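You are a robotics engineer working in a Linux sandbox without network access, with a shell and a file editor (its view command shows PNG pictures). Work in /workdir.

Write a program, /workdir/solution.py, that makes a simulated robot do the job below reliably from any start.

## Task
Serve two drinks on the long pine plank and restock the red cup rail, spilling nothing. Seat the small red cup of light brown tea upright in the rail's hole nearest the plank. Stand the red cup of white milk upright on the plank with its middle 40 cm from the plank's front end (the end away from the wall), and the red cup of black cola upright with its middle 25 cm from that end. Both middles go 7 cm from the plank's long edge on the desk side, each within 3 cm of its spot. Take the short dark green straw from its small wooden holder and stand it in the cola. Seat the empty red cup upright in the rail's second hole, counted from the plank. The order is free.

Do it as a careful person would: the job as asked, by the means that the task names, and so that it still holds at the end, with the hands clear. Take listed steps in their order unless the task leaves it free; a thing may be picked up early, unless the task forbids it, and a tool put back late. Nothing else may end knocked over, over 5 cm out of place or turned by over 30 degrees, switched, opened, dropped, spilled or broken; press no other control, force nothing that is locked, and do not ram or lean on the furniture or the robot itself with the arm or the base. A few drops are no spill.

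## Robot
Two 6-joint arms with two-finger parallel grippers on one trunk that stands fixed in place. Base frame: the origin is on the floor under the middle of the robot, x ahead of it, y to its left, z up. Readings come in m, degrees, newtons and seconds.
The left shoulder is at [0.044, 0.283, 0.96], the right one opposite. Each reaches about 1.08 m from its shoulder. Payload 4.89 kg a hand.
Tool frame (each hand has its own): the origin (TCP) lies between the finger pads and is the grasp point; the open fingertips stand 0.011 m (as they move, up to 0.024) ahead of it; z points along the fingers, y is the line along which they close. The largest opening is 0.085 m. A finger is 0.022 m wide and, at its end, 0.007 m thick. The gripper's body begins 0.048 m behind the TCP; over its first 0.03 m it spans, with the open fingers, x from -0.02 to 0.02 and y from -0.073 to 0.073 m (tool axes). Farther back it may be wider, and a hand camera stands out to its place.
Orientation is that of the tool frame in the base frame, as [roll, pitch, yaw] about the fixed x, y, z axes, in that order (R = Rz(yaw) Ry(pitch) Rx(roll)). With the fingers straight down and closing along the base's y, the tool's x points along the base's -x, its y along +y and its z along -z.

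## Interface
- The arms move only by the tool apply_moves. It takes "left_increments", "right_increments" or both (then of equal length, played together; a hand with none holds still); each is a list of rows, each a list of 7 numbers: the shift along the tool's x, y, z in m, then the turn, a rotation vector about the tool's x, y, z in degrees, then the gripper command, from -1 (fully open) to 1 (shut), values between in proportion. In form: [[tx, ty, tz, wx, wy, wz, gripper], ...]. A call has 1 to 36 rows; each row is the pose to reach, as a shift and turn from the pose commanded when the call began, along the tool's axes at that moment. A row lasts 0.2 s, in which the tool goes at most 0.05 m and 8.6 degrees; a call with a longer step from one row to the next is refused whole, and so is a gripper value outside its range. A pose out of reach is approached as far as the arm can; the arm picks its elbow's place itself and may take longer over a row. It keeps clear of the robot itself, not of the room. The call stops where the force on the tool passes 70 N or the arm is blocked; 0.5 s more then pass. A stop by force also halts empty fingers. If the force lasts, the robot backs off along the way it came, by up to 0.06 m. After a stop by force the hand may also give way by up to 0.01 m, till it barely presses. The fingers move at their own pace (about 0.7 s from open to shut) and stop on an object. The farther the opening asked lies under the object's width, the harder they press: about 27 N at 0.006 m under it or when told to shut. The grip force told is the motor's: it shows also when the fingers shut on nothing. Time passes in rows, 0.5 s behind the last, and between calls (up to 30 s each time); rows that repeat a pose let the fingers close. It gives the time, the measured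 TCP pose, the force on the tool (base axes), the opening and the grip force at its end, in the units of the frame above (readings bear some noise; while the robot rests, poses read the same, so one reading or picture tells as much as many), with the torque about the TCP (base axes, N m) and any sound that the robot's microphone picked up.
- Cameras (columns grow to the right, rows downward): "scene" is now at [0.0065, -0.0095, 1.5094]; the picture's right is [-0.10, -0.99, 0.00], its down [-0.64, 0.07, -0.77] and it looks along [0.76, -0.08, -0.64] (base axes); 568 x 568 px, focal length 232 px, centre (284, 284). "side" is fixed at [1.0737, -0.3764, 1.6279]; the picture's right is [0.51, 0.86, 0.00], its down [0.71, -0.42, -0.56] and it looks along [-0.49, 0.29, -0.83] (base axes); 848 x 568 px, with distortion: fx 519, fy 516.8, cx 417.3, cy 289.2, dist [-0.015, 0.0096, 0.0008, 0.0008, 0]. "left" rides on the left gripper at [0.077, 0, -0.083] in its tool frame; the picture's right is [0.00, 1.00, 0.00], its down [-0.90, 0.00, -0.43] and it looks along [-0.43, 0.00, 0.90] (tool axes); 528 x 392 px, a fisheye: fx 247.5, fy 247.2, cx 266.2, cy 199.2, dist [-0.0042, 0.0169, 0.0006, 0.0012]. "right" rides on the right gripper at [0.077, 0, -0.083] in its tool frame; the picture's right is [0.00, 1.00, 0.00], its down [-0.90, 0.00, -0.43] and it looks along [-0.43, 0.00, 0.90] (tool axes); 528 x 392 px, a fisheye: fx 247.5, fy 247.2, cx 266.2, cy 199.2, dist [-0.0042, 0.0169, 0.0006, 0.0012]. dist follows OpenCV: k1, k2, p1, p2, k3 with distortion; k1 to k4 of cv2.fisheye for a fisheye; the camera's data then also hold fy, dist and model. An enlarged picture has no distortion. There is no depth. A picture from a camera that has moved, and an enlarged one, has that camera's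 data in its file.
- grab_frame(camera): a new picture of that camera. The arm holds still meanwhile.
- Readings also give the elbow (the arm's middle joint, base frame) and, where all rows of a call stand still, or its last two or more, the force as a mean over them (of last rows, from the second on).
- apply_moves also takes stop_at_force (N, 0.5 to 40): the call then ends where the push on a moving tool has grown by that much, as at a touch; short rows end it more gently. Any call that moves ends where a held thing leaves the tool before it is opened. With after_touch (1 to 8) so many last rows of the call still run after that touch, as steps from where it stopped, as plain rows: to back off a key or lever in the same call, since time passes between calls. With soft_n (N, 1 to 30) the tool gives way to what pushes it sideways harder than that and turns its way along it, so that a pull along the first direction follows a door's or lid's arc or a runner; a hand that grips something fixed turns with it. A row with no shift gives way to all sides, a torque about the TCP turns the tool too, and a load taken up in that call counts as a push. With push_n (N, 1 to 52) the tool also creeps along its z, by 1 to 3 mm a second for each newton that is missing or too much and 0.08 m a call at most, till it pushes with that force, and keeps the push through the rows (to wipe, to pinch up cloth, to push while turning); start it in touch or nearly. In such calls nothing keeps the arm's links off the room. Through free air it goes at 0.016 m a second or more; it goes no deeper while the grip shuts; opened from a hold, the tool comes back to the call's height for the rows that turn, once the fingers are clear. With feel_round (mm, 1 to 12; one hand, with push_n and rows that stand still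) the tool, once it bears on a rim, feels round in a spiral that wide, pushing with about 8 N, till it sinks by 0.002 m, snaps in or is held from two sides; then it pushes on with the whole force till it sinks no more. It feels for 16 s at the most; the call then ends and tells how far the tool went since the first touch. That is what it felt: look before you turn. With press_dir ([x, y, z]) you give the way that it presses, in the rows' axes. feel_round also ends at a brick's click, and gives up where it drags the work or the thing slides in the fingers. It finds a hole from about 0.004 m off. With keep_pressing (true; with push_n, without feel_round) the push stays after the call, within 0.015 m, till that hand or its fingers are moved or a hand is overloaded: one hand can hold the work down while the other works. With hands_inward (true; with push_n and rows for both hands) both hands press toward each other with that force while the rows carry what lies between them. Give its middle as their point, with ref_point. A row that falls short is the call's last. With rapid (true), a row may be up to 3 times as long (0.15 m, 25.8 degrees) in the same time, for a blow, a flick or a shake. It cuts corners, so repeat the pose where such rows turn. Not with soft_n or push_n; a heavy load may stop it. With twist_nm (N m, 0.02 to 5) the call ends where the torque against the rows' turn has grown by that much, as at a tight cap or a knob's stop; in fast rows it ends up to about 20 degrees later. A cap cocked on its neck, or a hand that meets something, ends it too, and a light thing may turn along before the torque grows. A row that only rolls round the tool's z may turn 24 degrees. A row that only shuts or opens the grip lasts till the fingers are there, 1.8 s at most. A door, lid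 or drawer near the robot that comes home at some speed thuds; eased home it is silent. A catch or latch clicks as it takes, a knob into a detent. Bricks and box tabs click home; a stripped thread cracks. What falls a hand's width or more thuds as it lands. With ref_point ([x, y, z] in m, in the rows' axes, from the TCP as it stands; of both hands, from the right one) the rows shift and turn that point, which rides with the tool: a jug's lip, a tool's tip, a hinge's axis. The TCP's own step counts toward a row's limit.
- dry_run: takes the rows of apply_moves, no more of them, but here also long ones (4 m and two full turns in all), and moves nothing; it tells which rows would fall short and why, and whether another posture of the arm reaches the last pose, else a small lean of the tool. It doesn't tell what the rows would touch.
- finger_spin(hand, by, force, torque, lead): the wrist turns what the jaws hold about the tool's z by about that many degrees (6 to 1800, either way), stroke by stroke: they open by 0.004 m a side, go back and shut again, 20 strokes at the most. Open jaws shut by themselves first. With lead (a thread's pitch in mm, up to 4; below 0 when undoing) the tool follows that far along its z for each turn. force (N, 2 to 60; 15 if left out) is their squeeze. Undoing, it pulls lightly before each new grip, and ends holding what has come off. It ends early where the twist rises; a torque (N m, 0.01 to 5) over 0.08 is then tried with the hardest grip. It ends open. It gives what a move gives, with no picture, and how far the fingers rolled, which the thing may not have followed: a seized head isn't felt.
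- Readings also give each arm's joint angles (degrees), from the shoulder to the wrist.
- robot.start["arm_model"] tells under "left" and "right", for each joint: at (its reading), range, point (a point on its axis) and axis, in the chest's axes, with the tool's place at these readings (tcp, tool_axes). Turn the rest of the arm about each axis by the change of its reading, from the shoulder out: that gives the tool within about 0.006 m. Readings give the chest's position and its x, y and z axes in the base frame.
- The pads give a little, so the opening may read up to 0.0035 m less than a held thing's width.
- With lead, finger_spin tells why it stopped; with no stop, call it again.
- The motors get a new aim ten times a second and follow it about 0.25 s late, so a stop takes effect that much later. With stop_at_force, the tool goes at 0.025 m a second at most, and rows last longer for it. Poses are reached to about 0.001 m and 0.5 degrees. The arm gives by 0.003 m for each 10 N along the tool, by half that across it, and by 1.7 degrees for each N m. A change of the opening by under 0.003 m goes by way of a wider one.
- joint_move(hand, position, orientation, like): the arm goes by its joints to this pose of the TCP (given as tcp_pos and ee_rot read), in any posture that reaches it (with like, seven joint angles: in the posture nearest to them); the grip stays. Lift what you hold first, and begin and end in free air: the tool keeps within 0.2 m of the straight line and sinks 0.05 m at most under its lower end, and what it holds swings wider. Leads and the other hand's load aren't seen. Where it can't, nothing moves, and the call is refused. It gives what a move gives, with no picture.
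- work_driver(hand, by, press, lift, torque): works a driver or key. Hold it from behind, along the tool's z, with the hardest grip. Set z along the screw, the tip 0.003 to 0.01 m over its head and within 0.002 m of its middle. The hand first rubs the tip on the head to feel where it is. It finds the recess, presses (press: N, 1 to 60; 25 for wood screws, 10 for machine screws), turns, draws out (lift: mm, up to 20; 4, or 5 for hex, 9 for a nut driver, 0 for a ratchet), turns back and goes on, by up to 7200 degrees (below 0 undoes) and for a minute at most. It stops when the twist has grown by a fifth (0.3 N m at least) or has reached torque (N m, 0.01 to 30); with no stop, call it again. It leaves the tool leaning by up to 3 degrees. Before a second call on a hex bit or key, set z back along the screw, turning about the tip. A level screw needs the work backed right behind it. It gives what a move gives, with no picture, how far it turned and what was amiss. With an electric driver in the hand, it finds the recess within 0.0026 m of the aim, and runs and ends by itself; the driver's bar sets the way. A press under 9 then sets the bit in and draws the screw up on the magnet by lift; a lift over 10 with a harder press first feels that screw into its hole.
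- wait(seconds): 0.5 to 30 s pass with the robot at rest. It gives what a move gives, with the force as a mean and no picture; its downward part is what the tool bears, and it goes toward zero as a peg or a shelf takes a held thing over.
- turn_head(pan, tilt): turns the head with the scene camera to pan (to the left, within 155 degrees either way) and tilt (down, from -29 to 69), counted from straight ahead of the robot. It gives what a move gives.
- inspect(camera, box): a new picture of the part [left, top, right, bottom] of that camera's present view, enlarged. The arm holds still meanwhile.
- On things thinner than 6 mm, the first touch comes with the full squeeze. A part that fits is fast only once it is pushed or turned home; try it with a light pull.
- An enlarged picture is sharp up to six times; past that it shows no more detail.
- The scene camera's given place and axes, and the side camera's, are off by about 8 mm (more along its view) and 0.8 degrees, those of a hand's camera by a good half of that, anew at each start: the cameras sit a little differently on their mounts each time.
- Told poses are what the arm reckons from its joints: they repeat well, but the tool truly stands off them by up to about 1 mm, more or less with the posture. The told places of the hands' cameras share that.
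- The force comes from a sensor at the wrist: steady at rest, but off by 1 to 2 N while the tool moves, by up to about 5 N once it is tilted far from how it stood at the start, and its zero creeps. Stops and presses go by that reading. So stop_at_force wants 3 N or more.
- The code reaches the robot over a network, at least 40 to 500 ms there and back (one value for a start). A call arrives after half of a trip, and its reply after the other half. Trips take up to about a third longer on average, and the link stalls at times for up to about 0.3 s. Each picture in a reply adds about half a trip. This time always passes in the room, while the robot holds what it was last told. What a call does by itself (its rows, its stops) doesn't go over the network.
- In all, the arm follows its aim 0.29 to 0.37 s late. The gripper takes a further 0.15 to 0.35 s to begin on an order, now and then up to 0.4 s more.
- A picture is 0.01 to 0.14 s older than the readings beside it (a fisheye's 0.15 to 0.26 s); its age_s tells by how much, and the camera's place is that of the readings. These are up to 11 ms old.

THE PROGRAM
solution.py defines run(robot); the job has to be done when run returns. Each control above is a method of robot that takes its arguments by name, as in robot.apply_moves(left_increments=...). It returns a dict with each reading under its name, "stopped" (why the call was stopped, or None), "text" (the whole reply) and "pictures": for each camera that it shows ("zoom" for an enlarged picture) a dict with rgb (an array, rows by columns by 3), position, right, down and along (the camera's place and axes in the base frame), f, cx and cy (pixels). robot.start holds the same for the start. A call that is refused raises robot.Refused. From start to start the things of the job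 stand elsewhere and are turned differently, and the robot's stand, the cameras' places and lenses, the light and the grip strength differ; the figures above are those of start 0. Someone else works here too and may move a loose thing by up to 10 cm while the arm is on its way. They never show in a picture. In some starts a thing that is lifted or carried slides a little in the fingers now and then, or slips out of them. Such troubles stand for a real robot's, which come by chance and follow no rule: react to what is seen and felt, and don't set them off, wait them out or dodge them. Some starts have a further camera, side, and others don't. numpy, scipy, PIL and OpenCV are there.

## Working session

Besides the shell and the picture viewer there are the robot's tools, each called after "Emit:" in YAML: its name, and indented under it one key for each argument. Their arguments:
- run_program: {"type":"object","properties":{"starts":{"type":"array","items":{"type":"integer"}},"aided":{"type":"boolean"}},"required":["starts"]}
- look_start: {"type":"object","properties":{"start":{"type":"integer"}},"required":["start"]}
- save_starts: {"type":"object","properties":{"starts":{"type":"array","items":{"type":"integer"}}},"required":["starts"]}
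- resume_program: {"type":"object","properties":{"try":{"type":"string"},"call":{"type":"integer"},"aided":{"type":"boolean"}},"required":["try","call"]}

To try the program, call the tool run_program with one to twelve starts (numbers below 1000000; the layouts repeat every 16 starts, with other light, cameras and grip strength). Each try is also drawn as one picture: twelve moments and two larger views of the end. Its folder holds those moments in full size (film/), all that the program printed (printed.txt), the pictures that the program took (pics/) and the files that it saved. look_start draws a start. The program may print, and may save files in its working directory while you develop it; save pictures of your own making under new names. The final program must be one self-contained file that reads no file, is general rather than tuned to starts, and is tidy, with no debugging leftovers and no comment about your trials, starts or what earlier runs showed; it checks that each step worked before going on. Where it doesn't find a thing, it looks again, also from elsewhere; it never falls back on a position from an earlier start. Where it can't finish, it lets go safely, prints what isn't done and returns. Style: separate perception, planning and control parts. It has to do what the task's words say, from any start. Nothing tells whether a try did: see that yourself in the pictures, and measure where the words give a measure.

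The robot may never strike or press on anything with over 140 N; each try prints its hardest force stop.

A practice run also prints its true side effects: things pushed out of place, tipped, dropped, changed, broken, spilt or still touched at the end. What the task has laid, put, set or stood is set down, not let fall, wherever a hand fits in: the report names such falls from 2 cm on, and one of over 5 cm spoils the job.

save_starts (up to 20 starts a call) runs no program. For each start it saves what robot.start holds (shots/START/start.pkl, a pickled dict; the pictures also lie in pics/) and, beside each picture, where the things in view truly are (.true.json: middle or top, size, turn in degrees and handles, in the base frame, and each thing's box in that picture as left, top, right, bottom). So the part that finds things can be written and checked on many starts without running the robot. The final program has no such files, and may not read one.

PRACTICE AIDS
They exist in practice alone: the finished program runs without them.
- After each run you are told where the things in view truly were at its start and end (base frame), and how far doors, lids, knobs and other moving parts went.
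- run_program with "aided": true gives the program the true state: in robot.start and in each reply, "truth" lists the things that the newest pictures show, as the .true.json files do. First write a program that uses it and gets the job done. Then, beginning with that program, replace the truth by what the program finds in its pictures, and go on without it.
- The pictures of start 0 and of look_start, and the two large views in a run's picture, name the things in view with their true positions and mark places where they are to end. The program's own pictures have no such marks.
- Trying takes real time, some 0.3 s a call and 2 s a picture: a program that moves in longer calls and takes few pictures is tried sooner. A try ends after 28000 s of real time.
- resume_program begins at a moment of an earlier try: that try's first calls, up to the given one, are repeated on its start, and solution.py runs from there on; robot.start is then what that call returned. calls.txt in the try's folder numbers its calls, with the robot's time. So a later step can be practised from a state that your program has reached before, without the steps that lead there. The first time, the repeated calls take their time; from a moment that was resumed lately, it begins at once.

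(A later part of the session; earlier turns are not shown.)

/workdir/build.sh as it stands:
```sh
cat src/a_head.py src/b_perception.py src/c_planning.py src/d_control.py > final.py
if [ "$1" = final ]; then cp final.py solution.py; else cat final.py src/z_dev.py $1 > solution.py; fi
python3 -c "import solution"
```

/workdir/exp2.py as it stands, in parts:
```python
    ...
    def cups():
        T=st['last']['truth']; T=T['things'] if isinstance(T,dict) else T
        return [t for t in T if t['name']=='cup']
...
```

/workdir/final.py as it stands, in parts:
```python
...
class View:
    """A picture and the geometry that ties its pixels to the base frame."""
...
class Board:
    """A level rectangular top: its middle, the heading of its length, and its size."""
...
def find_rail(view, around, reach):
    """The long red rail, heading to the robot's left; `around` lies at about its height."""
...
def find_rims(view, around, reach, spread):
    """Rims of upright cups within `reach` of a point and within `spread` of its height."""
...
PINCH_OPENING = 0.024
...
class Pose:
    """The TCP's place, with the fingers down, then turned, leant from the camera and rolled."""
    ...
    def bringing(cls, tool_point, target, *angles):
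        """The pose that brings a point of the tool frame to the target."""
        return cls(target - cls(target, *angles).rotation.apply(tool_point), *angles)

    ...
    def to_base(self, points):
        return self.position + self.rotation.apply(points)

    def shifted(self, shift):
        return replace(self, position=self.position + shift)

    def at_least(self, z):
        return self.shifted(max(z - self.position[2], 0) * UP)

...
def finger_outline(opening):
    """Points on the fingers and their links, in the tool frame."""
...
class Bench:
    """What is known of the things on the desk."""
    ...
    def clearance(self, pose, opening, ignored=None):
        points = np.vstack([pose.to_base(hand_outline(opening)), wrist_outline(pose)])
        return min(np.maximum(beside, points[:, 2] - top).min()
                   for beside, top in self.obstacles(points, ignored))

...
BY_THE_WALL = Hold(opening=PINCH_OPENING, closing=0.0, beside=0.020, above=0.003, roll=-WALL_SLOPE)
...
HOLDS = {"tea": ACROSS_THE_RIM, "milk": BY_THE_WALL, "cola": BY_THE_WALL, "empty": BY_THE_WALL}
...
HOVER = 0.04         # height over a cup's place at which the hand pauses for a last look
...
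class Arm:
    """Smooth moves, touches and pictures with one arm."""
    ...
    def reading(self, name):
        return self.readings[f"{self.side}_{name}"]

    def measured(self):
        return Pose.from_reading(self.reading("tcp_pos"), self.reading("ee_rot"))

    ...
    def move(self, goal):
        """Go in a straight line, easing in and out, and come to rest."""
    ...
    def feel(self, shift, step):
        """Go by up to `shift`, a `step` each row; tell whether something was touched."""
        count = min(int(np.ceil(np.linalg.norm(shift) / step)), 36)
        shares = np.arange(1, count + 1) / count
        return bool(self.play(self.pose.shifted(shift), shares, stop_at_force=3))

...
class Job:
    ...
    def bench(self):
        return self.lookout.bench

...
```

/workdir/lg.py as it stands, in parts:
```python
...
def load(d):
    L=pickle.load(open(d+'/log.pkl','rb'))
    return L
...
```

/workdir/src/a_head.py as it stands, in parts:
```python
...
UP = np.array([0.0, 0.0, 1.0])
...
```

Emit:
run_program:
  starts: [128,129,130,131,132,133,134,135,136,137,138,139]

```text
start 128: the program ran to its end; ended at 377 s after 240 calls; force stops 0; side effects: none; picture: runs/042_start128/film.png
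truly, at the start (base frame, m): blue-marked cup middle [0.601, -0.274, 0.832], turned -116.0 degrees; fourth cup rail hole top [0.567, -0.115, 0.775], turned -90.0 degrees; cup middle [0.569, -0.022, 0.799], turned 10.0 degrees; serving plank top [0.8, -0.23, 0.808], turned -90.0 degrees; cup middle [0.563, 0.066, 0.799], turned -40.0 degrees; short stirring straw middle [0.671, 0.175, 0.791], turned -50.0 degrees; cup middle [0.726, 0.007, 0.774], turned 129.0 degrees; third cup rail hole top [0.569, -0.022, 0.775], turned -90.0 degrees; straw holder middle [0.668, 0.179, 0.764], turned -50.0 degrees; usb connector middle [0.888, 0.203, 0.755], turned -74.0 degrees
truly, at the end (base frame, m): blue-marked cup middle [0.567, -0.115, 0.799], turned -116.0 degrees; fourth cup rail hole top [0.567, -0.115, 0.775], turned -90.0 degrees; cup middle [0.901, -0.231, 0.832], turned 13.0 degrees; serving plank top [0.8, -0.23, 0.808], turned -90.0 degrees; cup middle [0.752, -0.231, 0.832], turned -39.0 degrees; short stirring straw middle [0.749, -0.238, 0.843], turned -34.0 degrees; cup middle [0.569, -0.022, 0.799], turned 128.0 degrees; third cup rail hole top [0.569, -0.022, 0.775], turned -90.0 degrees
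truly, parts that move: tripod head knob turns from 0 (shut) to 270 (open) degrees: 0 at the start, 0 to 0 on the way, 0 at the end; tripod head plate turns from 0 (shut) to 180 (open) degrees: 0 at the start, 0 to 0 on the way, 0 at the end
All done.

start 129: the program ran to its end; ended at 455 s after 246 calls; force stops 0; side effects: none; picture: runs/042_start129/film.png
truly, at the start (base frame, m): blue-marked cup middle [0.649, -0.148, 0.832], turned 139.0 degrees; fourth cup rail hole top [0.567, -0.065, 0.775], turned -90.0 degrees; cup middle [0.569, 0.028, 0.799], turned 10.0 degrees; serving plank top [0.8, -0.18, 0.808], turned -90.0 degrees; cup middle [0.563, 0.116, 0.799], turned -40.0 degrees; short stirring straw middle [0.671, 0.225, 0.791], turned -50.0 degrees; cup middle [0.754, 0.077, 0.774], turned -37.0 degrees; third cup rail hole top [0.569, 0.028, 0.775], turned -90.0 degrees; straw holder middle [0.668, 0.229, 0.764], turned -50.0 degrees; usb connector middle [0.888, 0.253, 0.755], turned -74.0 degrees; barrel connector middle [0.892, 0.298, 0.755], turned -115.0 degrees
truly, at the end (base frame, m): blue-marked cup middle [0.567, -0.066, 0.799], turned 140.0 degrees; fourth cup rail hole top [0.567, -0.065, 0.775], turned -90.0 degrees; cup middle [0.901, -0.18, 0.832], turned 12.0 degrees; serving plank top [0.8, -0.18, 0.808], turned -90.0 degrees; cup middle [0.751, -0.18, 0.832], turned -38.0 degrees; short stirring straw middle [0.75, -0.179, 0.847], turned -37.0 degrees; cup middle [0.569, 0.027, 0.799], turned -34.0 degrees; third cup rail hole top [0.569, 0.028, 0.775], turned -90.0 degrees
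truly, parts that move: tripod head knob turns from 0 (shut) to 270 (open) degrees: 0 at the start, 0 to 0 on the way, 0 at the end; tripod head plate turns from 0 (shut) to 180 (open) degrees: 0 at the start, 0 to 0 on the way, 0 at the end; hole punch lever turns from 0 (shut) to 20 (open) degrees: -0 at the start, -0 to -0 on the way, -0 at the end
All done.

start 130: the program ran to its end; ended at 495 s after 303 calls; force stops 0; side effects: none; picture: runs/042_start130/film.png
truly, at the start (base frame, m): blue-marked cup middle [0.637, -0.16, 0.832], turned -73.0 degrees; fourth cup rail hole top [0.567, -0.065, 0.775], turned -90.0 degrees; cup middle [0.569, 0.028, 0.799], turned 10.0 degrees; serving plank top [0.8, -0.18, 0.808], turned -90.0 degrees; cup middle [0.563, 0.116, 0.799], turned -40.0 degrees; short stirring straw middle [0.671, 0.225, 0.791], turned -50.0 degrees; cup middle [0.748, 0.07, 0.774], turned 147.0 degrees; third cup rail hole top [0.569, 0.028, 0.775], turned -90.0 degrees; straw holder middle [0.668, 0.229, 0.764], turned -50.0 degrees
truly, at the end (base frame, m): blue-marked cup middle [0.567, -0.065, 0.799], turned -73.0 degrees; fourth cup rail hole top [0.567, -0.065, 0.775], turned -90.0 degrees; cup middle [0.899, -0.181, 0.832], turned 12.0 degrees; serving plank top [0.8, -0.18, 0.808], turned -90.0 degrees; cup middle [0.752, -0.181, 0.832], turned -39.0 degrees; short stirring straw middle [0.752, -0.181, 0.847], turned -37.0 degrees; cup middle [0.57, 0.028, 0.799], turned 143.0 degrees; third cup rail hole top [0.569, 0.028, 0.775], turned -90.0 degrees
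truly, parts that move: tripod head knob turns from 0 (shut) to 270 (open) degrees: 0 at the start, 0 to 0 on the way, 0 at the end; tripod head plate turns from 0 (shut) to 180 (open) degrees: 0 at the start, 0 to 0 on the way, 0 at the end; hole punch lever turns from 0 (shut) to 20 (open) degrees: -0 at the start, -0 to -0 on the way, -0 at the end
Setback: the empty cup is no longer under the hand.
Setback: a move was stopped: stopped in row 1 (right hand): the held thing left the tool; the commanded pose is now the measured one.
All done.

start 131: the program ran to its end; ended at 522 s after 325 calls; force stops 0; side effects: none; picture: runs/042_start131/film.png
truly, at the start (base frame, m): blue-marked cup middle [0.543, -0.176, 0.832], turned 10.0 degrees; fourth cup rail hole top [0.467, -0.065, 0.775], turned -90.0 degrees; cup middle [0.469, 0.028, 0.799], turned 10.0 degrees; serving plank top [0.7, -0.18, 0.808], turned -90.0 degrees; cup middle [0.463, 0.116, 0.799], turned -40.0 degrees; short stirring straw middle [0.571, 0.225, 0.791], turned -50.0 degrees; cup middle [0.643, 0.068, 0.774], turned -80.0 degrees; third cup rail hole top [0.469, 0.028, 0.775], turned -90.0 degrees; straw holder middle [0.568, 0.229, 0.764], turned -50.0 degrees; usb connector middle [0.788, 0.253, 0.755], turned -74.0 degrees
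truly, at the end (base frame, m): blue-marked cup middle [0.467, -0.066, 0.799], turned 11.0 degrees; fourth cup rail hole top [0.467, -0.065, 0.775], turned -90.0 degrees; cup middle [0.801, -0.178, 0.832], turned 13.0 degrees; serving plank top [0.7, -0.18, 0.808], turned -90.0 degrees; cup middle [0.652, -0.179, 0.832], turned -37.0 degrees; short stirring straw middle [0.653, -0.179, 0.847], turned -39.0 degrees; cup middle [0.556, 0.104, 0.774], turned -72.0 degrees; third cup rail hole top [0.469, 0.028, 0.775], turned -90.0 degrees
truly, parts that move: tripod head knob turns from 0 (shut) to 270 (open) degrees: 0 at the start, 0 to 0 on the way, 0 at the end; tripod head plate turns from 0 (shut) to 180 (open) degrees: 0 at the start, 0 to 0 on the way, 0 at the end
Setback: the empty cup is no longer under the hand.
Setback: the fingers met something on their way to the empty cup.
Setback: the fingers met something on their way to the empty cup.
Setback: the fingers met something on their way to the empty cup.
Setback: the fingers met something on their way to the empty cup.
Setback: the fingers met something on their way to the empty cup.
Setback: the fingers met something on their way to the empty cup.
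Not done: empty.

start 132: the program ran to its end; ended at 442 s after 269 calls; force stops 0; side effects: none; picture: runs/042_start132/film.png
truly, at the start (base frame, m): blue-marked cup middle [0.61, -0.164, 0.832], turned -146.0 degrees; fourth cup rail hole top [0.567, -0.065, 0.775], turned -90.0 degrees; cup middle [0.569, 0.028, 0.799], turned 10.0 degrees; serving plank top [0.8, -0.18, 0.808], turned -90.0 degrees; cup middle [0.563, 0.116, 0.799], turned -40.0 degrees; short stirring straw middle [0.671, 0.225, 0.791], turned -50.0 degrees; cup middle [0.743, 0.069, 0.774], turned -86.0 degrees; third cup rail hole top [0.569, 0.028, 0.775], turned -90.0 degrees; straw holder middle [0.668, 0.229, 0.764], turned -50.0 degrees
truly, at the end (base frame, m): blue-marked cup middle [0.567, -0.066, 0.799], turned -142.0 degrees; fourth cup rail hole top [0.567, -0.065, 0.775], turned -90.0 degrees; cup middle [0.901, -0.18, 0.832], turned 11.0 degrees; serving plank top [0.8, -0.18, 0.808], turned -90.0 degrees; cup middle [0.751, -0.18, 0.832], turned -39.0 degrees; short stirring straw middle [0.748, -0.187, 0.843], turned -34.0 degrees; cup middle [0.568, 0.028, 0.799], turned -83.0 degrees; third cup rail hole top [0.569, 0.028, 0.775], turned -90.0 degrees
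truly, parts that move: tripod head knob turns from 0 (shut) to 270 (open) degrees: 0 at the start, 0 to 0 on the way, 0 at the end; tripod head plate turns from 0 (shut) to 180 (open) degrees: 0 at the start, 0 to 0 on the way, 0 at the end; hole punch lever turns from 0 (shut) to 20 (open) degrees: -0 at the start, -0 to -0 on the way, -0 at the end
Setback: the empty cup is no longer under the hand.
All done.

start 133: the program ran to its end; ended at 469 s after 233 calls; force stops 0; side effects: none; picture: runs/042_start133/film.png
truly, at the start (base frame, m): blue-marked cup middle [0.603, -0.192, 0.832], turned 4.0 degrees; fourth cup rail hole top [0.517, -0.115, 0.775], turned -90.0 degrees; cup middle [0.519, -0.022, 0.799], turned 10.0 degrees; serving plank top [0.75, -0.23, 0.808], turned -90.0 degrees; cup middle [0.513, 0.066, 0.799], turned -40.0 degrees; short stirring straw middle [0.621, 0.175, 0.791], turned -50.0 degrees; cup middle [0.73, 0.02, 0.774], turned -90.0 degrees; third cup rail hole top [0.519, -0.022, 0.775], turned -90.0 degrees; straw holder middle [0.618, 0.179, 0.764], turned -50.0 degrees; usb connector middle [0.838, 0.203, 0.755], turned -74.0 degrees; barrel connector middle [0.842, 0.248, 0.755], turned -115.0 degrees
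truly, at the end (base frame, m): blue-marked cup middle [0.518, -0.116, 0.799], turned 5.0 degrees; fourth cup rail hole top [0.517, -0.115, 0.775], turned -90.0 degrees; cup middle [0.852, -0.229, 0.832], turned 11.0 degrees; serving plank top [0.75, -0.23, 0.808], turned -90.0 degrees; cup middle [0.702, -0.23, 0.832], turned -39.0 degrees; short stirring straw middle [0.701, -0.229, 0.847], turned -40.0 degrees; cup middle [0.518, -0.022, 0.799], turned -89.0 degrees; third cup rail hole top [0.519, -0.022, 0.775], turned -90.0 degrees
truly, parts that move: tripod head knob turns from 0 (shut) to 270 (open) degrees: 0 at the start, 0 to 0 on the way, 0 at the end; tripod head plate turns from 0 (shut) to 180 (open) degrees: 0 at the start, 0 to 0 on the way, 0 at the end; binder cover turns from 0 (shut) to 175 (open) degrees: -0 at the start, -0 to -0 on the way, -0 at the end
All done.

start 134: the program ran to its end; ended at 396 s after 250 calls; force stops 0; side effects: none; picture: runs/042_start134/film.png
truly, at the start (base frame, m): blue-marked cup middle [0.649, -0.205, 0.832], turned -102.0 degrees; fourth cup rail hole top [0.567, -0.065, 0.775], turned -90.0 degrees; cup middle [0.569, 0.028, 0.799], turned 10.0 degrees; serving plank top [0.8, -0.18, 0.808], turned -90.0 degrees; cup middle [0.563, 0.116, 0.799], turned -40.0 degrees; short stirring straw middle [0.671, 0.225, 0.791], turned -50.0 degrees; cup middle [0.752, 0.087, 0.774], turned 172.0 degrees; third cup rail hole top [0.569, 0.028, 0.775], turned -90.0 degrees; straw holder middle [0.668, 0.229, 0.764], turned -50.0 degrees
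truly, at the end (base frame, m): blue-marked cup middle [0.567, -0.065, 0.799], turned -102.0 degrees; fourth cup rail hole top [0.567, -0.065, 0.775], turned -90.0 degrees; cup middle [0.902, -0.181, 0.832], turned 12.0 degrees; serving plank top [0.8, -0.18, 0.808], turned -90.0 degrees; cup middle [0.751, -0.18, 0.832], turned -38.0 degrees; short stirring straw middle [0.759, -0.179, 0.843], turned -67.0 degrees; cup middle [0.568, 0.027, 0.799], turned 173.0 degrees; third cup rail hole top [0.569, 0.028, 0.775], turned -90.0 degrees
truly, parts that move: tripod head plate turns from 0 (shut) to 180 (open) degrees: 0 at the start, 0 to 0 on the way, 0 at the end; hole punch lever turns from 0 (shut) to 20 (open) degrees: -0 at the start, -0 to -0 on the way, -0 at the end; tripod head knob turns from 0 (shut) to 270 (open) degrees: 0 at the start, 0 to 0 on the way, 0 at the end
All done.

start 135: the program ran to its end; ended at 358 s after 236 calls; force stops 0; side effects: none; picture: runs/042_start135/film.png
truly, at the start (base frame, m): blue-marked cup middle [0.653, -0.19, 0.832], turned -112.0 degrees; fourth cup rail hole top [0.567, -0.115, 0.775], turned -90.0 degrees; cup middle [0.569, -0.022, 0.799], turned 10.0 degrees; serving plank top [0.8, -0.23, 0.808], turned -90.0 degrees; cup middle [0.563, 0.066, 0.799], turned -40.0 degrees; short stirring straw middle [0.671, 0.175, 0.791], turned -50.0 degrees; cup middle [0.731, 0.019, 0.774], turned -23.0 degrees; third cup rail hole top [0.569, -0.022, 0.775], turned -90.0 degrees; straw holder middle [0.668, 0.179, 0.764], turned -50.0 degrees; barrel connector middle [0.892, 0.248, 0.755], turned -115.0 degrees; usb connector middle [0.888, 0.203, 0.755], turned -74.0 degrees
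truly, at the end (base frame, m): blue-marked cup middle [0.566, -0.117, 0.799], turned -113.0 degrees; fourth cup rail hole top [0.567, -0.115, 0.775], turned -90.0 degrees; cup middle [0.901, -0.229, 0.832], turned 11.0 degrees; serving plank top [0.8, -0.23, 0.808], turned -90.0 degrees; cup middle [0.751, -0.229, 0.832], turned -39.0 degrees; short stirring straw middle [0.75, -0.228, 0.847], turned -38.0 degrees; cup middle [0.569, -0.022, 0.799], turned -20.0 degrees; third cup rail hole top [0.569, -0.022, 0.775], turned -90.0 degrees
truly, parts that move: tripod head knob turns from 0 (shut) to 270 (open) degrees: 0 at the start, 0 to 0 on the way, 0 at the end; tripod head plate turns from 0 (shut) to 180 (open) degrees: 0 at the start, 0 to 0 on the way, 0 at the end
All done.

start 136: the program ran to its end; ended at 380 s after 246 calls; force stops 0; side effects: none; picture: runs/042_start136/film.png
truly, at the start (base frame, m): blue-marked cup middle [0.633, -0.154, 0.832], turned 148.0 degrees; fourth cup rail hole top [0.567, -0.065, 0.775], turned -90.0 degrees; cup middle [0.569, 0.028, 0.799], turned 10.0 degrees; serving plank top [0.8, -0.18, 0.808], turned -90.0 degrees; cup middle [0.563, 0.116, 0.799], turned -40.0 degrees; short stirring straw middle [0.671, 0.225, 0.791], turned -50.0 degrees; cup middle [0.72, 0.084, 0.774], turned -58.0 degrees; third cup rail hole top [0.569, 0.028, 0.775], turned -90.0 degrees; straw holder middle [0.668, 0.229, 0.764], turned -50.0 degrees
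truly, at the end (base frame, m): blue-marked cup middle [0.568, -0.067, 0.799], turned 147.0 degrees; fourth cup rail hole top [0.567, -0.065, 0.775], turned -90.0 degrees; cup middle [0.902, -0.18, 0.832], turned 11.0 degrees; serving plank top [0.8, -0.18, 0.808], turned -90.0 degrees; cup middle [0.752, -0.18, 0.832], turned -39.0 degrees; short stirring straw middle [0.752, -0.18, 0.847], turned -37.0 degrees; cup middle [0.57, 0.028, 0.799], turned -57.0 degrees; third cup rail hole top [0.569, 0.028, 0.775], turned -90.0 degrees
truly, parts that move: tripod head knob turns from 0 (shut) to 270 (open) degrees: 0 at the start, 0 to 0 on the way, 0 at the end; tripod head plate turns from 0 (shut) to 180 (open) degrees: 0 at the start, 0 to 0 on the way, 0 at the end; hole punch lever turns from 0 (shut) to 20 (open) degrees: -0 at the start, -0 to -0 on the way, -0 at the end
All done.

start 137: the program ran to its end; ended at 437 s after 230 calls; force stops 0; side effects: none; picture: runs/042_start137/film.png
truly, at the start (base frame, m): blue-marked cup middle [0.537, -0.159, 0.832], turned -142.0 degrees; fourth cup rail hole top [0.467, -0.015, 0.775], turned -90.0 degrees; cup middle [0.469, 0.078, 0.799], turned 10.0 degrees; serving plank top [0.7, -0.13, 0.808], turned -90.0 degrees; cup middle [0.463, 0.166, 0.799], turned -40.0 degrees; short stirring straw middle [0.571, 0.275, 0.791], turned -50.0 degrees; cup middle [0.694, 0.112, 0.774], turned -129.0 degrees; third cup rail hole top [0.469, 0.078, 0.775], turned -90.0 degrees; straw holder middle [0.568, 0.279, 0.764], turned -50.0 degrees; usb connector middle [0.788, 0.303, 0.755], turned -74.0 degrees; barrel connector middle [0.792, 0.348, 0.755], turned -115.0 degrees
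truly, at the end (base frame, m): blue-marked cup middle [0.467, -0.015, 0.799], turned -142.0 degrees; fourth cup rail hole top [0.467, -0.015, 0.775], turned -90.0 degrees; cup middle [0.802, -0.129, 0.832], turned 13.0 degrees; serving plank top [0.7, -0.13, 0.808], turned -90.0 degrees; cup middle [0.652, -0.129, 0.832], turned -39.0 degrees; short stirring straw middle [0.652, -0.137, 0.843], turned -25.0 degrees; cup middle [0.469, 0.079, 0.799], turned -123.0 degrees; third cup rail hole top [0.469, 0.078, 0.775], turned -90.0 degrees
truly, parts that move: tripod head knob turns from 0 (shut) to 270 (open) degrees: 0 at the start, 0 to 0 on the way, 0 at the end; tripod head plate turns from 0 (shut) to 180 (open) degrees: 0 at the start, 0 to 0 on the way, 0 at the end
All done.

start 138: the program ran to its end; ended at 386 s after 263 calls; force stops 0; side effects: none; picture: runs/042_start138/film.png
truly, at the start (base frame, m): blue-marked cup middle [0.603, -0.131, 0.832], turned 95.0 degrees; fourth cup rail hole top [0.517, -0.065, 0.775], turned -90.0 degrees; cup middle [0.519, 0.028, 0.799], turned 10.0 degrees; serving plank top [0.75, -0.18, 0.808], turned -90.0 degrees; cup middle [0.513, 0.116, 0.799], turned -40.0 degrees; short stirring straw middle [0.621, 0.225, 0.791], turned -50.0 degrees; cup middle [0.752, 0.062, 0.774], turned 93.0 degrees; third cup rail hole top [0.519, 0.028, 0.775], turned -90.0 degrees; straw holder middle [0.618, 0.229, 0.764], turned -50.0 degrees
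truly, at the end (base frame, m): blue-marked cup middle [0.517, -0.065, 0.799], turned 94.0 degrees; fourth cup rail hole top [0.517, -0.065, 0.775], turned -90.0 degrees; cup middle [0.852, -0.18, 0.832], turned 13.0 degrees; serving plank top [0.75, -0.18, 0.808], turned -90.0 degrees; cup middle [0.701, -0.181, 0.832], turned -37.0 degrees; short stirring straw middle [0.701, -0.18, 0.847], turned -36.0 degrees; cup middle [0.519, 0.027, 0.799], turned 94.0 degrees; third cup rail hole top [0.519, 0.028, 0.775], turned -90.0 degrees
truly, parts that move: tripod head knob turns from 0 (shut) to 270 (open) degrees: 0 at the start, 0 to 0 on the way, 0 at the end; tripod head plate turns from 0 (shut) to 180 (open) degrees: 0 at the start, 0 to 0 on the way, 0 at the end
Setback: the empty cup is no longer under the hand.
All done.

start 139: the program ran to its end; ended at 361 s after 243 calls; force stops 0; side effects: none; picture: runs/042_start139/film.png
truly, at the start (base frame, m): blue-marked cup middle [0.552, -0.151, 0.832], turned 0.0 degrees; fourth cup rail hole top [0.467, -0.065, 0.775], turned -90.0 degrees; cup middle [0.469, 0.028, 0.799], turned 10.0 degrees; serving plank top [0.7, -0.18, 0.808], turned -90.0 degrees; cup middle [0.463, 0.116, 0.799], turned -40.0 degrees; short stirring straw middle [0.571, 0.225, 0.791], turned -50.0 degrees; cup middle [0.626, 0.055, 0.774], turned 26.0 degrees; third cup rail hole top [0.469, 0.028, 0.775], turned -90.0 degrees; straw holder middle [0.568, 0.229, 0.764], turned -50.0 degrees; usb connector middle [0.788, 0.253, 0.755], turned -74.0 degrees; barrel connector middle [0.792, 0.298, 0.755], turned -115.0 degrees
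truly, at the end (base frame, m): blue-marked cup middle [0.468, -0.065, 0.799], turned -1.0 degrees; fourth cup rail hole top [0.467, -0.065, 0.775], turned -90.0 degrees; cup middle [0.801, -0.18, 0.832], turned 12.0 degrees; serving plank top [0.7, -0.18, 0.808], turned -90.0 degrees; cup middle [0.652, -0.18, 0.832], turned -39.0 degrees; short stirring straw middle [0.655, -0.187, 0.843], turned -23.0 degrees; cup middle [0.469, 0.026, 0.799], turned 28.0 degrees; third cup rail hole top [0.469, 0.028, 0.775], turned -90.0 degrees
truly, parts that move: tripod head plate turns from 0 (shut) to 180 (open) degrees: 0 at the start, 0 to 0 on the way, 0 at the end; tripod head knob turns from 0 (shut) to 270 (open) degrees: 0 at the start, 0 to 0 on the way, 0 at the end
All done.
```

View /workdir/runs/042_start131/film.png

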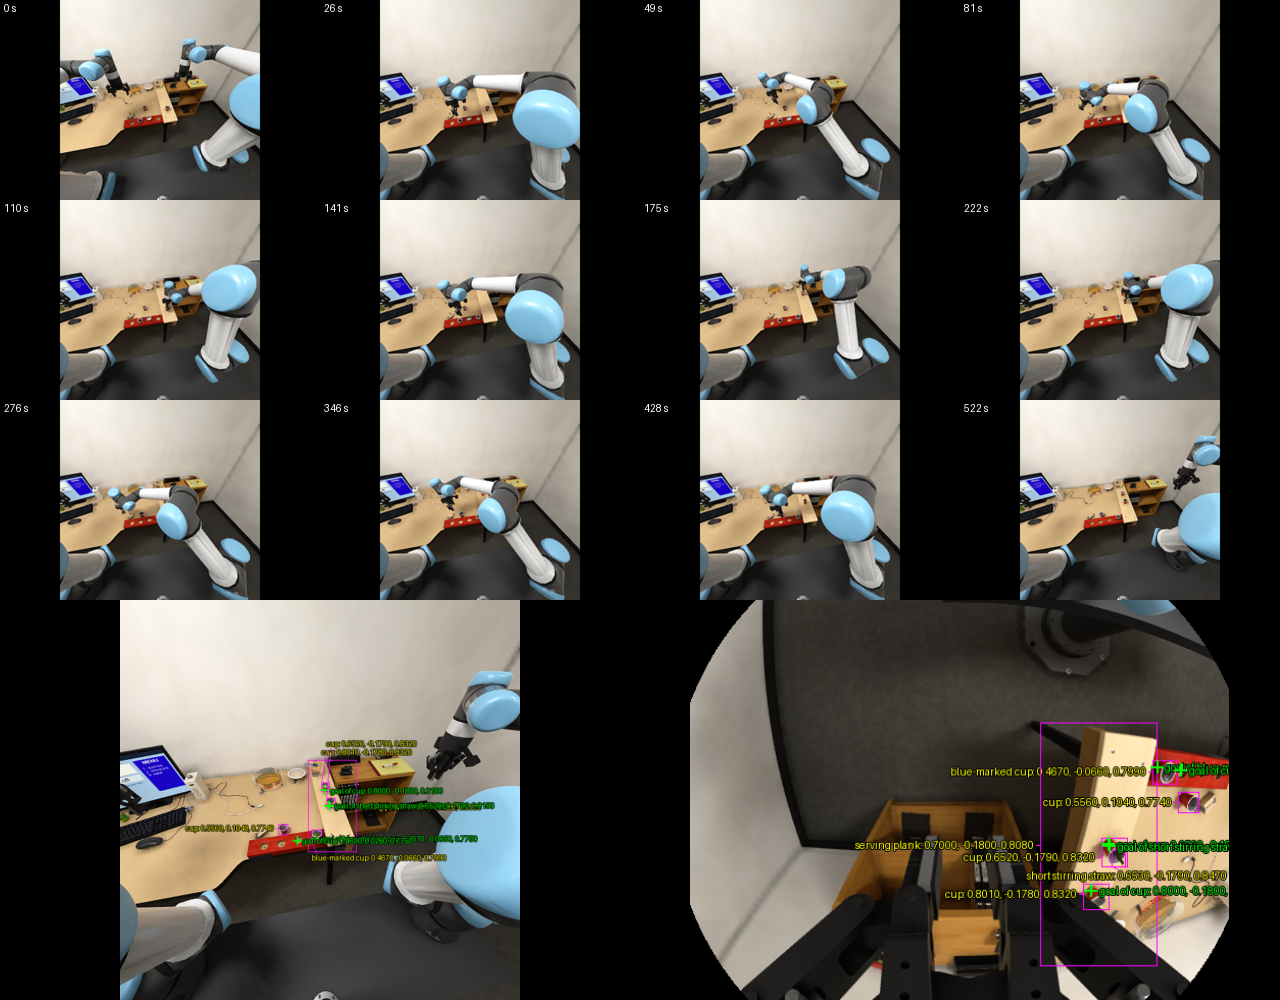

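```bash
cd /workdir; ls runs/042_start131 runs/042_start131/pics | head -90; cat runs/042_start131/calls.txt | cut -c1-220 | sed -n 140,200p
```

```text
runs/042_start131:
calls.txt
film
film.png
pics
printed.txt
solution.py

runs/042_start131/pics:
000_left.json
000_left.png
000_right.json
000_right.png
000_scene.json
000_scene.png
000_side.json
000_side.png
003_scene.json
003_scene.png
006_right.json
006_right.png
010_right.json
010_right.png
013_right.json
013_right.png
017_right.json
017_right.png
021_right.json
021_right.png
025_right.json
025_right.png
028_right.json
028_right.png
032_zoom.json
032_zoom.png
036_zoom.json
036_zoom.png
041_zoom.json
041_zoom.png
046_zoom.json
046_zoom.png
049_zoom.json
049_zoom.png
054_zoom.json
054_zoom.png
060_zoom.json
060_zoom.png
066_zoom.json
066_zoom.png
072_right.json
072_right.png
077_zoom.json
077_zoom.png
083_right.json
083_right.png
093_right.json
093_right.png
097_right.json
097_right.png
103_zoom.json
103_zoom.png
106_right.json
106_right.png
110_zoom.json
110_zoom.png
115_right.json
115_right.png
125_right.json
125_right.png
129_right.json
129_right.png
136_zoom.json
136_zoom.png
139_right.json
139_right.png
143_zoom.json
143_zoom.png
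148_right.json
148_right.png
158_right.json
158_right.png
161_right.json
161_right.png
168_zoom.json
168_zoom.png
172_right.json
172_right.png
178_zoom.json
178_zoom.png
185_right.json
140 226.6 s apply_moves
141 226.8 s inspect
142 227.1 s dry_run
143 230.6 s apply_moves
144 232.4 s apply_moves
145 232.6 s grab_frame
146 234.5 s apply_moves
147 234.7 s dry_run
148 237.9 s apply_moves
149 239.4 s apply_moves
150 239.6 s inspect
151 241.3 s apply_moves
152 241.5 s dry_run
153 243.9 s apply_moves
154 245.9 s apply_moves
155 248.4 s apply_moves
156 248.6 s grab_frame
157 251.3 s apply_moves
158 251.5 s dry_run
159 254.6 s apply_moves
160 256.8 s apply_moves
161 257.0 s inspect
162 257.3 s dry_run
163 261.1 s apply_moves
164 261.3 s inspect
165 261.7 s dry_run
166 264.7 s apply_moves
167 266.6 s apply_moves
168 266.8 s inspect
169 268.9 s apply_moves
170 269.1 s dry_run
171 273.7 s apply_moves
172 275.6 s apply_moves
173 275.8 s inspect
174 277.9 s apply_moves
175 278.1 s dry_run
176 281.1 s apply_moves
177 283.1 s apply_moves
178 283.2 s inspect
179 285.8 s apply_moves
180 285.9 s dry_run
181 287.7 s apply_moves
182 289.9 s apply_moves
183 292.6 s apply_moves
184 296.6 s apply_moves
185 298.6 s apply_moves
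186 301.6 s apply_moves
187 301.8 s grab_frame
188 302.0 s dry_run
189 307.4 s apply_moves
190 307.6 s grab_frame
191 310.1 s apply_moves
192 313.3 s apply_moves
193 315.2 s apply_moves
194 317.4 s apply_moves
195 317.6 s dry_run
196 320.4 s apply_moves
197 322.5 s apply_moves
198 322.7 s inspect
199 323.0 s dry_run
200 327.0 s apply_moves
```

```bash
cd /workdir && ls runs/042_start131/pics | grep png | tail -42 | tr '\n' ' '; echo; cat runs/042_start131/calls.txt | cut -c1-220 | sed -n 200,245p; cat src/z_dev.py
```

```text
110_zoom.png 115_right.png 125_right.png 129_right.png 136_zoom.png 139_right.png 143_zoom.png 148_right.png 158_right.png 161_right.png 168_zoom.png 172_right.png 178_zoom.png 185_right.png 190_zoom.png 193_zoom.png 198_zoom.png 204_zoom.png 209_zoom.png 219_right.png 222_right.png 231_zoom.png 237_right.png 242_zoom.png 247_right.png 252_zoom.png 258_right.png 267_right.png 272_zoom.png 279_right.png 287_right.png 293_zoom.png 299_right.png 308_right.png 313_zoom.png 319_right.png 328_right.png 333_zoom.png 340_right.png 348_right.png 354_zoom.png 361_right.png 
200 327.0 s apply_moves
201 328.6 s apply_moves
202 330.3 s apply_moves
203 330.5 s grab_frame
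204 332.4 s apply_moves
205 332.6 s dry_run
206 335.8 s apply_moves
207 337.4 s apply_moves
208 337.5 s inspect
209 339.2 s apply_moves
210 339.4 s dry_run
211 339.6 s dry_run
212 342.7 s apply_moves
213 342.9 s grab_frame
214 343.3 s dry_run
215 346.5 s apply_moves
216 348.1 s apply_moves
217 348.2 s inspect
218 349.9 s apply_moves
219 350.1 s dry_run
220 352.5 s apply_moves
221 354.7 s apply_moves
222 357.2 s apply_moves
223 357.4 s grab_frame
224 359.1 s apply_moves
225 361.9 s apply_moves
226 364.6 s apply_moves
227 364.8 s dry_run
228 367.2 s apply_moves
229 368.9 s apply_moves
230 370.9 s apply_moves
231 371.1 s grab_frame
232 373.0 s apply_moves
233 373.2 s dry_run
234 375.9 s apply_moves
235 377.5 s apply_moves
236 377.7 s inspect
237 379.4 s apply_moves
238 379.6 s dry_run
239 381.9 s apply_moves
240 384.1 s apply_moves
241 386.7 s apply_moves
242 386.9 s grab_frame
243 388.6 s apply_moves
244 391.5 s apply_moves
245 394.2 s apply_moves


_run=run
def run(robot):
    import pickle,traceback,io,contextlib,inspect as ins
    log=[]; out=io.StringIO(); st={}
    def mm(v): return '('+' '.join(f'{x*1000:.1f}' for x in v)+')'
    def where(): return '>'.join([f.function for f in ins.stack(0)[2:] if f.function not in('run','work','attempt','play','w','<genexpr>','views_from','look_from','look','go_over') and 'solution' in f.filename][::-1][-4:])
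    class P:
        start=robot.start; Refused=robot.Refused
        def __getattr__(s,n):
            def w(**k):
                o=getattr(robot,n)(**k); st['n']=st.get('n',0)+1
                if n=='apply_moves':
                    H='left' if 'left_increments' in k else 'right'
                    ex=[(a,o[a]) for a in o if not a.startswith(('left','right','chest','head','stopped')) and a not in('t','text','stopped','truth','pictures')]
                    if 'short' in o['text'] or 'reach' in o['text']: print('  TEXT',[l for l in o['text'].splitlines() if 'short' in l or 'reach' in l])
                    print(f"#{st['n']} {o['t']:.0f}s {where()} {'' if H=='right' else 'L'}{mm(o[H+'_tcp_pos'])} w{o[H+'_gripper_width']*1000:.1f} f{o[H+'_finger_force']} F{o[H+'_contact_force']} J{[int(j) for j in o[H+'_joint angles']]}",('STOP '+o['stopped'][:70]) if o['stopped'] else '',('EXTRA '+str(ex)) if ex else '')
                elif n=='dry_run':
                    if 'every row' not in o['text']: print('  dry',where(),o['text'][:100].replace('\n',' '))
                elif 'pictures' in o: st['o']=o
                return o
            return w
    ol=Arm.look
    def look(s,enlarged=False):
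        v=ol(s,enlarged); p=dict(list(st['o']['pictures'].values())[0]); p['rgb']=cv2.imencode('.png',p['rgb'])[1]; p['position']=v.told_eye
        print(f'  pic{len(log)}',where())
        T=st['o'].get('truth')
        if T and ('held_rim' in where() or 'held_straw' in where()):
            T=T['things'] if isinstance(T,dict) else T
            for t in sorted([t for t in T if t['name'].endswith('cup' if 'rim' in where() else 'straw')],key=lambda t:flat_distance(t['centre'],v.gripper.position))[:1]:
                print('    true',mm((np.array(t['centre'])+(0.022*UP if 'rim' in where() else 0)-v.gripper.position)@v.gripper.axes),'tilt',t['tilt'])
        log.append(dict(tag=where(),pic=p,tcp=v.gripper.position,rot=v.gripper.axes,width=v.gripper.opening,mount=s.mount,truth=st['o'].get('truth'))); return v
    Arm.look=look
    G=globals()
    def spy(n,f):
        o=G[n]
        def w(*a,**k):
            r=o(*a,**k); print('   ',n,f(r,*a) if r is not None else 'NONE'); return r
        G[n]=w
    spy('find_slide',lambda r,*a:mm([r])); spy('contents_of',lambda r,m:r+mm(m.centre))
    spy('calibrate_mount',lambda r,v,g:f'{mm(r[0])} {r[1]:.2f} {[len(x) for x in g]}'); spy('find_plank',lambda r,*a:f'{mm(r.middle)} {r.heading:.2f} {r.width:.4f}')
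    spy('locate_straw',lambda r,b:f'{len(b)} {mm(r.tip)} {mm(r.foot)} tilt {np.degrees(np.arccos(r.way[2])):.1f}'); spy('find_held_foot',lambda r,v,s:mm(r-s.foot)); spy('straw_shows_in',lambda r,*a:r); spy('find_bar',lambda r,*a:mm(r.ends.ravel()))
    with contextlib.redirect_stdout(out):
        try: _run(P())
        except Exception: print('CRASH',traceback.format_exc())
    open('trace.txt','w').write(out.getvalue()); pickle.dump(log,open('log.pkl','wb'))
    print('\n'.join(l[:150] for l in out.getvalue().splitlines() if not l.startswith(('#',' ')) or 'left the tool' in l or 'leant' in l or 'crack' in l))
```

```bash
cd /workdir && python3 - <<'EOF'
from PIL import Image
import json
d='runs/042_start131/pics/'
ims=[Image.open(d+n+'.png').convert('RGB') for n in ('252_zoom','258_right')]
W=sum(i.width for i in ims);H=max(i.height for i in ims)
o=Image.new('RGB',(W,H));x=0
for i in ims:o.paste(i,(x,0));x+=i.width
o.save('v131.png')
print(json.load(open(d+'258_right.json')))
EOF
sh build.sh
```

```text
{'position': [0.5194, 0.0282, 0.9238], 'right': [-0.9817, 0.0003, -0.1905], 'down': [-0.0816, 0.9029, 0.422], 'along': [0.1722, 0.4298, -0.8863], 'f': 247.5, 'cx': 266.2, 'cy': 199.2, 'fy': 247.2, 'dist': [-0.0042, 0.0169, 0.0006, 0.0012], 'model': 'fisheye', 'age_s': 0.208}
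```

View /workdir/v131.png

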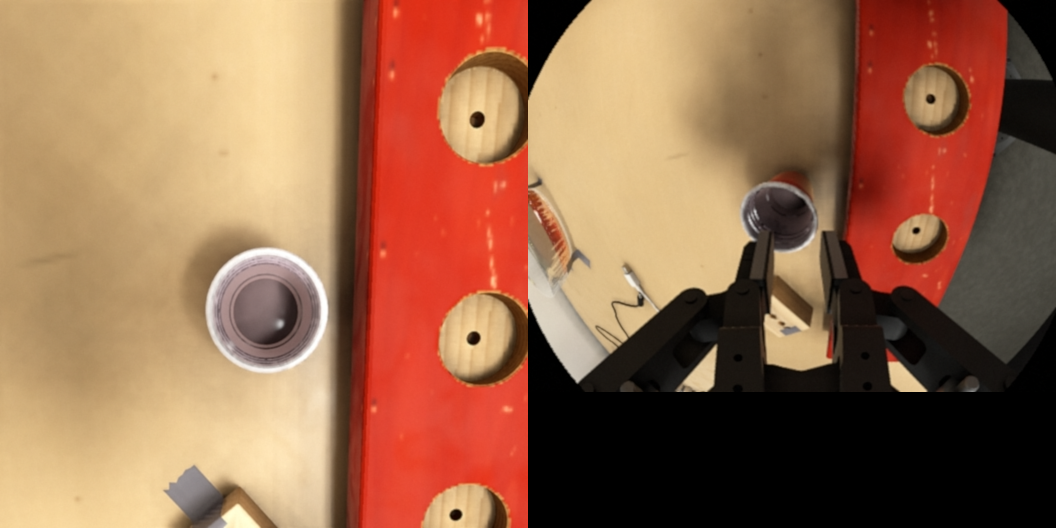

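```bash
cd /workdir && cat > exp12.py <<'EOF'


_cp=cup_poses
def cup_poses(bench,name,place,leans):
    r=_cp(bench,name,place,leans)
    if name=='empty' and len(leans)>1:
        print('RAIL',bench.rail,'holder',bench.holder,'place',place)
        print('POSES',[(int(p.yaw),int(p.lean),round(1000*bench.clearance(p,HOLDS[name].opening,name),1)) for p in r[:9]])
    return r
EOF
cat > chk131.py <<'EOF'
import json,glob,numpy as np
from PIL import Image
from final import *
for s in range(128,140):
    d=f'runs/042_start{s}/pics/'
    fs=sorted(glob.glob(d+'*_right.png'))[1:8]
    p=json.load(open(fs[0][:-3]+'json')); p['rgb']=np.array(Image.open(fs[0]).convert('RGB'))
    v=View(p); r=find_rail(v,np.array([0.52,0.05,0.788]),0.35)
    print(s,r)
EOF
python3 chk131.py; sh build.sh exp12.py; cat shots/*/pics/000_scene.true.json 2>/dev/null | head -c 600
```

```text
128 Board(middle=array([0.56550002, 0.024625  , 0.788     ]), heading=90.0, length=0.37975001335144043, width=0.08750009536743164)
129 Board(middle=array([0.56626225, 0.07989174, 0.788     ]), heading=90.33311462402344, length=0.3957068920135498, width=0.09105955064296722)
130 Board(middle=array([0.5678668 , 0.08038032, 0.788     ]), heading=89.65691375732422, length=0.3867640495300293, width=0.08853582292795181)
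131 Board(middle=array([0.46837503, 0.08412497, 0.788     ]), heading=90.0, length=0.3867499530315399, width=0.08924999833106995)
132 Board(middle=array([0.56287491, 0.07974997, 0.788     ]), heading=90.0, length=0.3779999613761902, width=0.08574998378753662)
133 Board(middle=array([0.51824999, 0.0325    , 0.788     ]), heading=90.0, length=0.37450000643730164, width=0.08749997615814209)
134 Board(middle=array([0.56760126, 0.07887118, 0.788     ]), heading=90.418212890625, length=0.3768147826194763, width=0.08550502359867096)
135 Board(middle=array([0.56725001, 0.03774999, 0.788     ]), heading=90.0, length=0.38499999046325684, width=0.08749997615814209)
136 Board(middle=array([0.56637502, 0.08499999, 0.788     ]), heading=90.0, length=0.38850000500679016, width=0.08925008773803711)
137 Board(middle=array([0.46574998, 0.134     , 0.788     ]), heading=90.0, length=0.39899998903274536, width=0.0910000205039978)
138 Board(middle=array([0.52174997, 0.08062498, 0.788     ]), heading=90.0, length=0.39024996757507324, width=0.08750006556510925)
139 Board(middle=array([0.47012502, 0.08675   , 0.788     ]), heading=90.0, length=0.38499999046325684, width=0.08924996852874756)
{"time_s": 0.0, "things": [{"name": "blue-marked cup", "centre": [0.601, -0.274, 0.832], "size": [0.049, 0.048, 0.047], "yaw": -116.0, "tilt": 0, "foot_top_z": [0.808, 0.855], "box": [334, 304, 347, 320]}, {"name": "fourth cup rail hole", "top": [0.567, -0.115, 0.775], "size": [0.039, 0.039], "yaw": -90.0}, {"name": "cup", "centre": [0.569, -0.022, 0.799], "size": [0.049, 0.048, 0.047], "yaw": 10.0, "tilt": 0, "foot_top_z": [0.775, 0.822], "box": [269, 321, 283, 335]}, {"name": "serving plank", "top": [0.8, -0.23, 0.808], "size": [0.124, 0.28], "yaw": -90.0, "box": [290, 234, 353, 353]}, {"nam
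```

Emit:
run_program:
  starts: [131]
  aided: true

```text
start 131: the program ran to its end; ended at 397 s after 245 calls; force stops 0; side effects: none; picture: runs/043_start131/film.png
truly, at the start (base frame, m): blue-marked cup middle [0.543, -0.176, 0.832], turned 10.0 degrees; fourth cup rail hole top [0.467, -0.065, 0.775], turned -90.0 degrees; cup middle [0.469, 0.028, 0.799], turned 10.0 degrees; serving plank top [0.7, -0.18, 0.808], turned -90.0 degrees; cup middle [0.463, 0.116, 0.799], turned -40.0 degrees; short stirring straw middle [0.571, 0.225, 0.791], turned -50.0 degrees; cup middle [0.643, 0.068, 0.774], turned -80.0 degrees; third cup rail hole top [0.469, 0.028, 0.775], turned -90.0 degrees; straw holder middle [0.568, 0.229, 0.764], turned -50.0 degrees; usb connector middle [0.788, 0.253, 0.755], turned -74.0 degrees
truly, at the end (base frame, m): blue-marked cup middle [0.467, -0.066, 0.799], turned 11.0 degrees; fourth cup rail hole top [0.467, -0.065, 0.775], turned -90.0 degrees; cup middle [0.802, -0.18, 0.832], turned 14.0 degrees; serving plank top [0.7, -0.18, 0.808], turned -90.0 degrees; cup middle [0.652, -0.18, 0.832], turned -38.0 degrees; short stirring straw middle [0.652, -0.179, 0.847], turned -39.0 degrees; cup middle [0.469, 0.028, 0.799], turned -77.0 degrees; third cup rail hole top [0.469, 0.028, 0.775], turned -90.0 degrees
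truly, parts that move: tripod head knob turns from 0 (shut) to 270 (open) degrees: 0 at the start, 0 to 0 on the way, 0 at the end; tripod head plate turns from 0 (shut) to 180 (open) degrees: 0 at the start, 0 to 0 on the way, 0 at the end
RAIL Board(middle=array([0.46987501, 0.08575   , 0.78720568]), heading=90.0, length=0.38850000500679016, width=0.08925002813339233) holder [0.57010111
POSES [(90, 0, np.float64(26.3)), (75, 0, np.float64(26.3)), (105, 0, np.float64(26.3)), (60, 0, np.float64(26.3)), (120, 0, np.float64(26.3)), (45, 0
All done.
```

```bash
cd /workdir && cat > chk131b.py <<'EOF'
from final import *
rail=Board(np.array([0.469875,0.08575,0.7872]),90.0,0.3885,0.08925)
plank=Board(np.array([0.7,-0.18,0.808]),0.0,0.6,0.14)
b=Bench(rail,plank,[],{'empty':np.array([0.556,0.104,0.796])},None,np.array([0.5701,0.226,0.778]))
for p in cup_poses(b,'empty',b.cups['empty'],(0,))[:20]:
    print(int(p.yaw),round(1000*b.clearance(p,0.024,'empty'),1))
p=Pose.bringing(BY_THE_WALL.rim_in_tool,b.cups['empty'],90,0,-11)
print(p.position); print(np.round(p.to_base(finger_outline(0.024))[::2]*1000,1))
import json
from PIL import Image
for n in('242_zoom','252_zoom','258_right','272_zoom','279_right','354_zoom','361_right'):
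    f='runs/042_start131/pics/'+n
    q=json.load(open(f+'.json')); q['rgb']=np.array(Image.open(f+'.png').convert('RGB'))
    v=View(q); print(n,q['position'],[np.round(r.centre*1000,1) for r in find_rims(v,b.cups['empty'],0.03,0.03)])
EOF
python3 chk131b.py; grep -n "calibrate_mount" runs/043_start131/trace.txt
```

```text
45 9.6
135 9.6
30 12.5
150 12.5
15 19.9
0 22.7
-15 22.7
-30 22.7
-45 22.7
-60 22.7
-75 22.7
90 7.4
60 6.5
120 6.5
75 5.7
105 5.7
[0.536 0.104 0.799]
[[552.3 115.  777.8]
 [528.8 115.  773.2]
 [559.2 115.  779.1]
 [521.9 115.  771.9]
 [556.6 115.  808.1]
 [513.5 115.  799.7]
 [567.5 115.  830.6]
 [494.9 115.  816.5]
 [570.  115.  854.5]
 [483.6 115.  837.7]
 [538.6 115.  848.4]
 [515.1 115.  843.8]
 [526.8 115.  846.1]
 [526.8 115.  846.1]
 [593.3 115.  886.6]
 [450.  115.  858.7]]
242_zoom [0.642, 0.069, 1.0204] [array([555.5, 104.2, 799.1])]
252_zoom [0.556, 0.1051, 1.0181] [array([555.3, 104.9, 800.7])]
258_right [0.5194, 0.0282, 0.9238] [array([554.2, 103.3, 799.7])]
272_zoom [0.5552, 0.1047, 1.0171] [array([555.2, 105. , 801. ])]
279_right [0.5195, 0.0277, 0.924] [array([554.1, 103.1, 799.6])]
354_zoom [0.5553, 0.1057, 1.0164] [array([555.2, 104.9, 800.8])]
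361_right [0.5197, 0.0287, 0.9237] [array([554.1, 103.4, 799.9])]
16:    calibrate_mount (-0.6 0.2 1.9 0.3 4.9 2.4) 0.14 [7, 7, 6, 5, 6, 5]
```

```bash
cd /workdir && cat > exp13.py <<'EOF'


def run(robot):
    st=dict(robot.start); st['pictures']={s:robot.grab_frame(camera=s)['pictures'][s] for s in('left','right')}
    class P:
        start=st; Refused=robot.Refused
        def __getattr__(s,n): return getattr(robot,n)
    a=Arm(P(),'right'); a.asked_opening=PINCH_OPENING
    p0=a.pose; print(p0)
    for dx in (0,0.002,0.004,0.006):
        a.move(p0.shifted(np.array([dx,0,0])))
        t=a.feel(-HOVER*UP,0.002); print(dx,t,np.round(a.measured().position*1000,1),a.reading('contact_force'),a.reading('ft_torque'),a.reading('gripper_width'))
        a.move(a.pose.at_least(p0.position[2]))
EOF
sh build.sh exp13.py
```

```text
(no output)
```

Emit:
resume_program:
  try: "042_start131"
  call: 224
  aided: true

```text
start 131: the program ran to its end; ended at 387 s after 13 calls; force stops 0; side effects: none; picture: runs/044_start131/film.png
truly, at the start (base frame, m): blue-marked cup middle [0.543, -0.176, 0.832], turned 10.0 degrees; fourth cup rail hole top [0.467, -0.065, 0.775], turned -90.0 degrees; cup middle [0.469, 0.028, 0.799], turned 10.0 degrees; serving plank top [0.7, -0.18, 0.808], turned -90.0 degrees; cup middle [0.463, 0.116, 0.799], turned -40.0 degrees; short stirring straw middle [0.571, 0.225, 0.791], turned -50.0 degrees; cup middle [0.643, 0.068, 0.774], turned -80.0 degrees; third cup rail hole top [0.469, 0.028, 0.775], turned -90.0 degrees; straw holder middle [0.568, 0.229, 0.764], turned -50.0 degrees; usb connector middle [0.788, 0.253, 0.755], turned -74.0 degrees
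truly, at the end (base frame, m): blue-marked cup middle [0.467, -0.066, 0.799], turned 11.0 degrees; fourth cup rail hole top [0.467, -0.065, 0.775], turned -90.0 degrees; cup middle [0.801, -0.178, 0.832], turned 13.0 degrees; serving plank top [0.7, -0.18, 0.808], turned -90.0 degrees; cup middle [0.652, -0.179, 0.832], turned -37.0 degrees; short stirring straw middle [0.653, -0.179, 0.847], turned -39.0 degrees; cup middle [0.558, 0.104, 0.774], turned -73.0 degrees; third cup rail hole top [0.469, 0.028, 0.775], turned -90.0 degrees; straw holder middle [0.568, 0.229, 0.764], turned -50.0 degrees; usb connector middle [0.788, 0.253, 0.755], turned -74.0 degrees; barrel connector middle [0.792, 0.298, 0.755], turned -115.0 degrees
truly, parts that move: tripod head knob turns from 0 (shut) to 270 (open) degrees: 0 at the start, 0 to 0 on the way, 0 at the end; tripod head plate turns from 0 (shut) to 180 (open) degrees: 0 at the start, 0 to 0 on the way, 0 at the end
Pose(position=array([0.5353, 0.1058, 0.84  ]), yaw=np.float64(90.01943802029943), lean=np.float64(-0.10187166558719764), roll=np.float64(-10.99998303712281))
0 True [536.  105.4 806.4] [0.4, -0.6, -0.6] [0.08, -0.1, 0.02] 0.0245
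0.002 False [537.7 105.2 800.3] [-0.4, -0.3, -0.8] [0.03, -0.09, 0.02] 0.0245
0.004 True [540.2 105.2 822.8] [0.7, -1.0, -1.1] [0.13, 0.06, 0.04] 0.0245
0.006 True [542.1 105.5 823.3] [-0.9, -0.7, -0.5] [0.09, -0.14, 0.03] 0.0245
```

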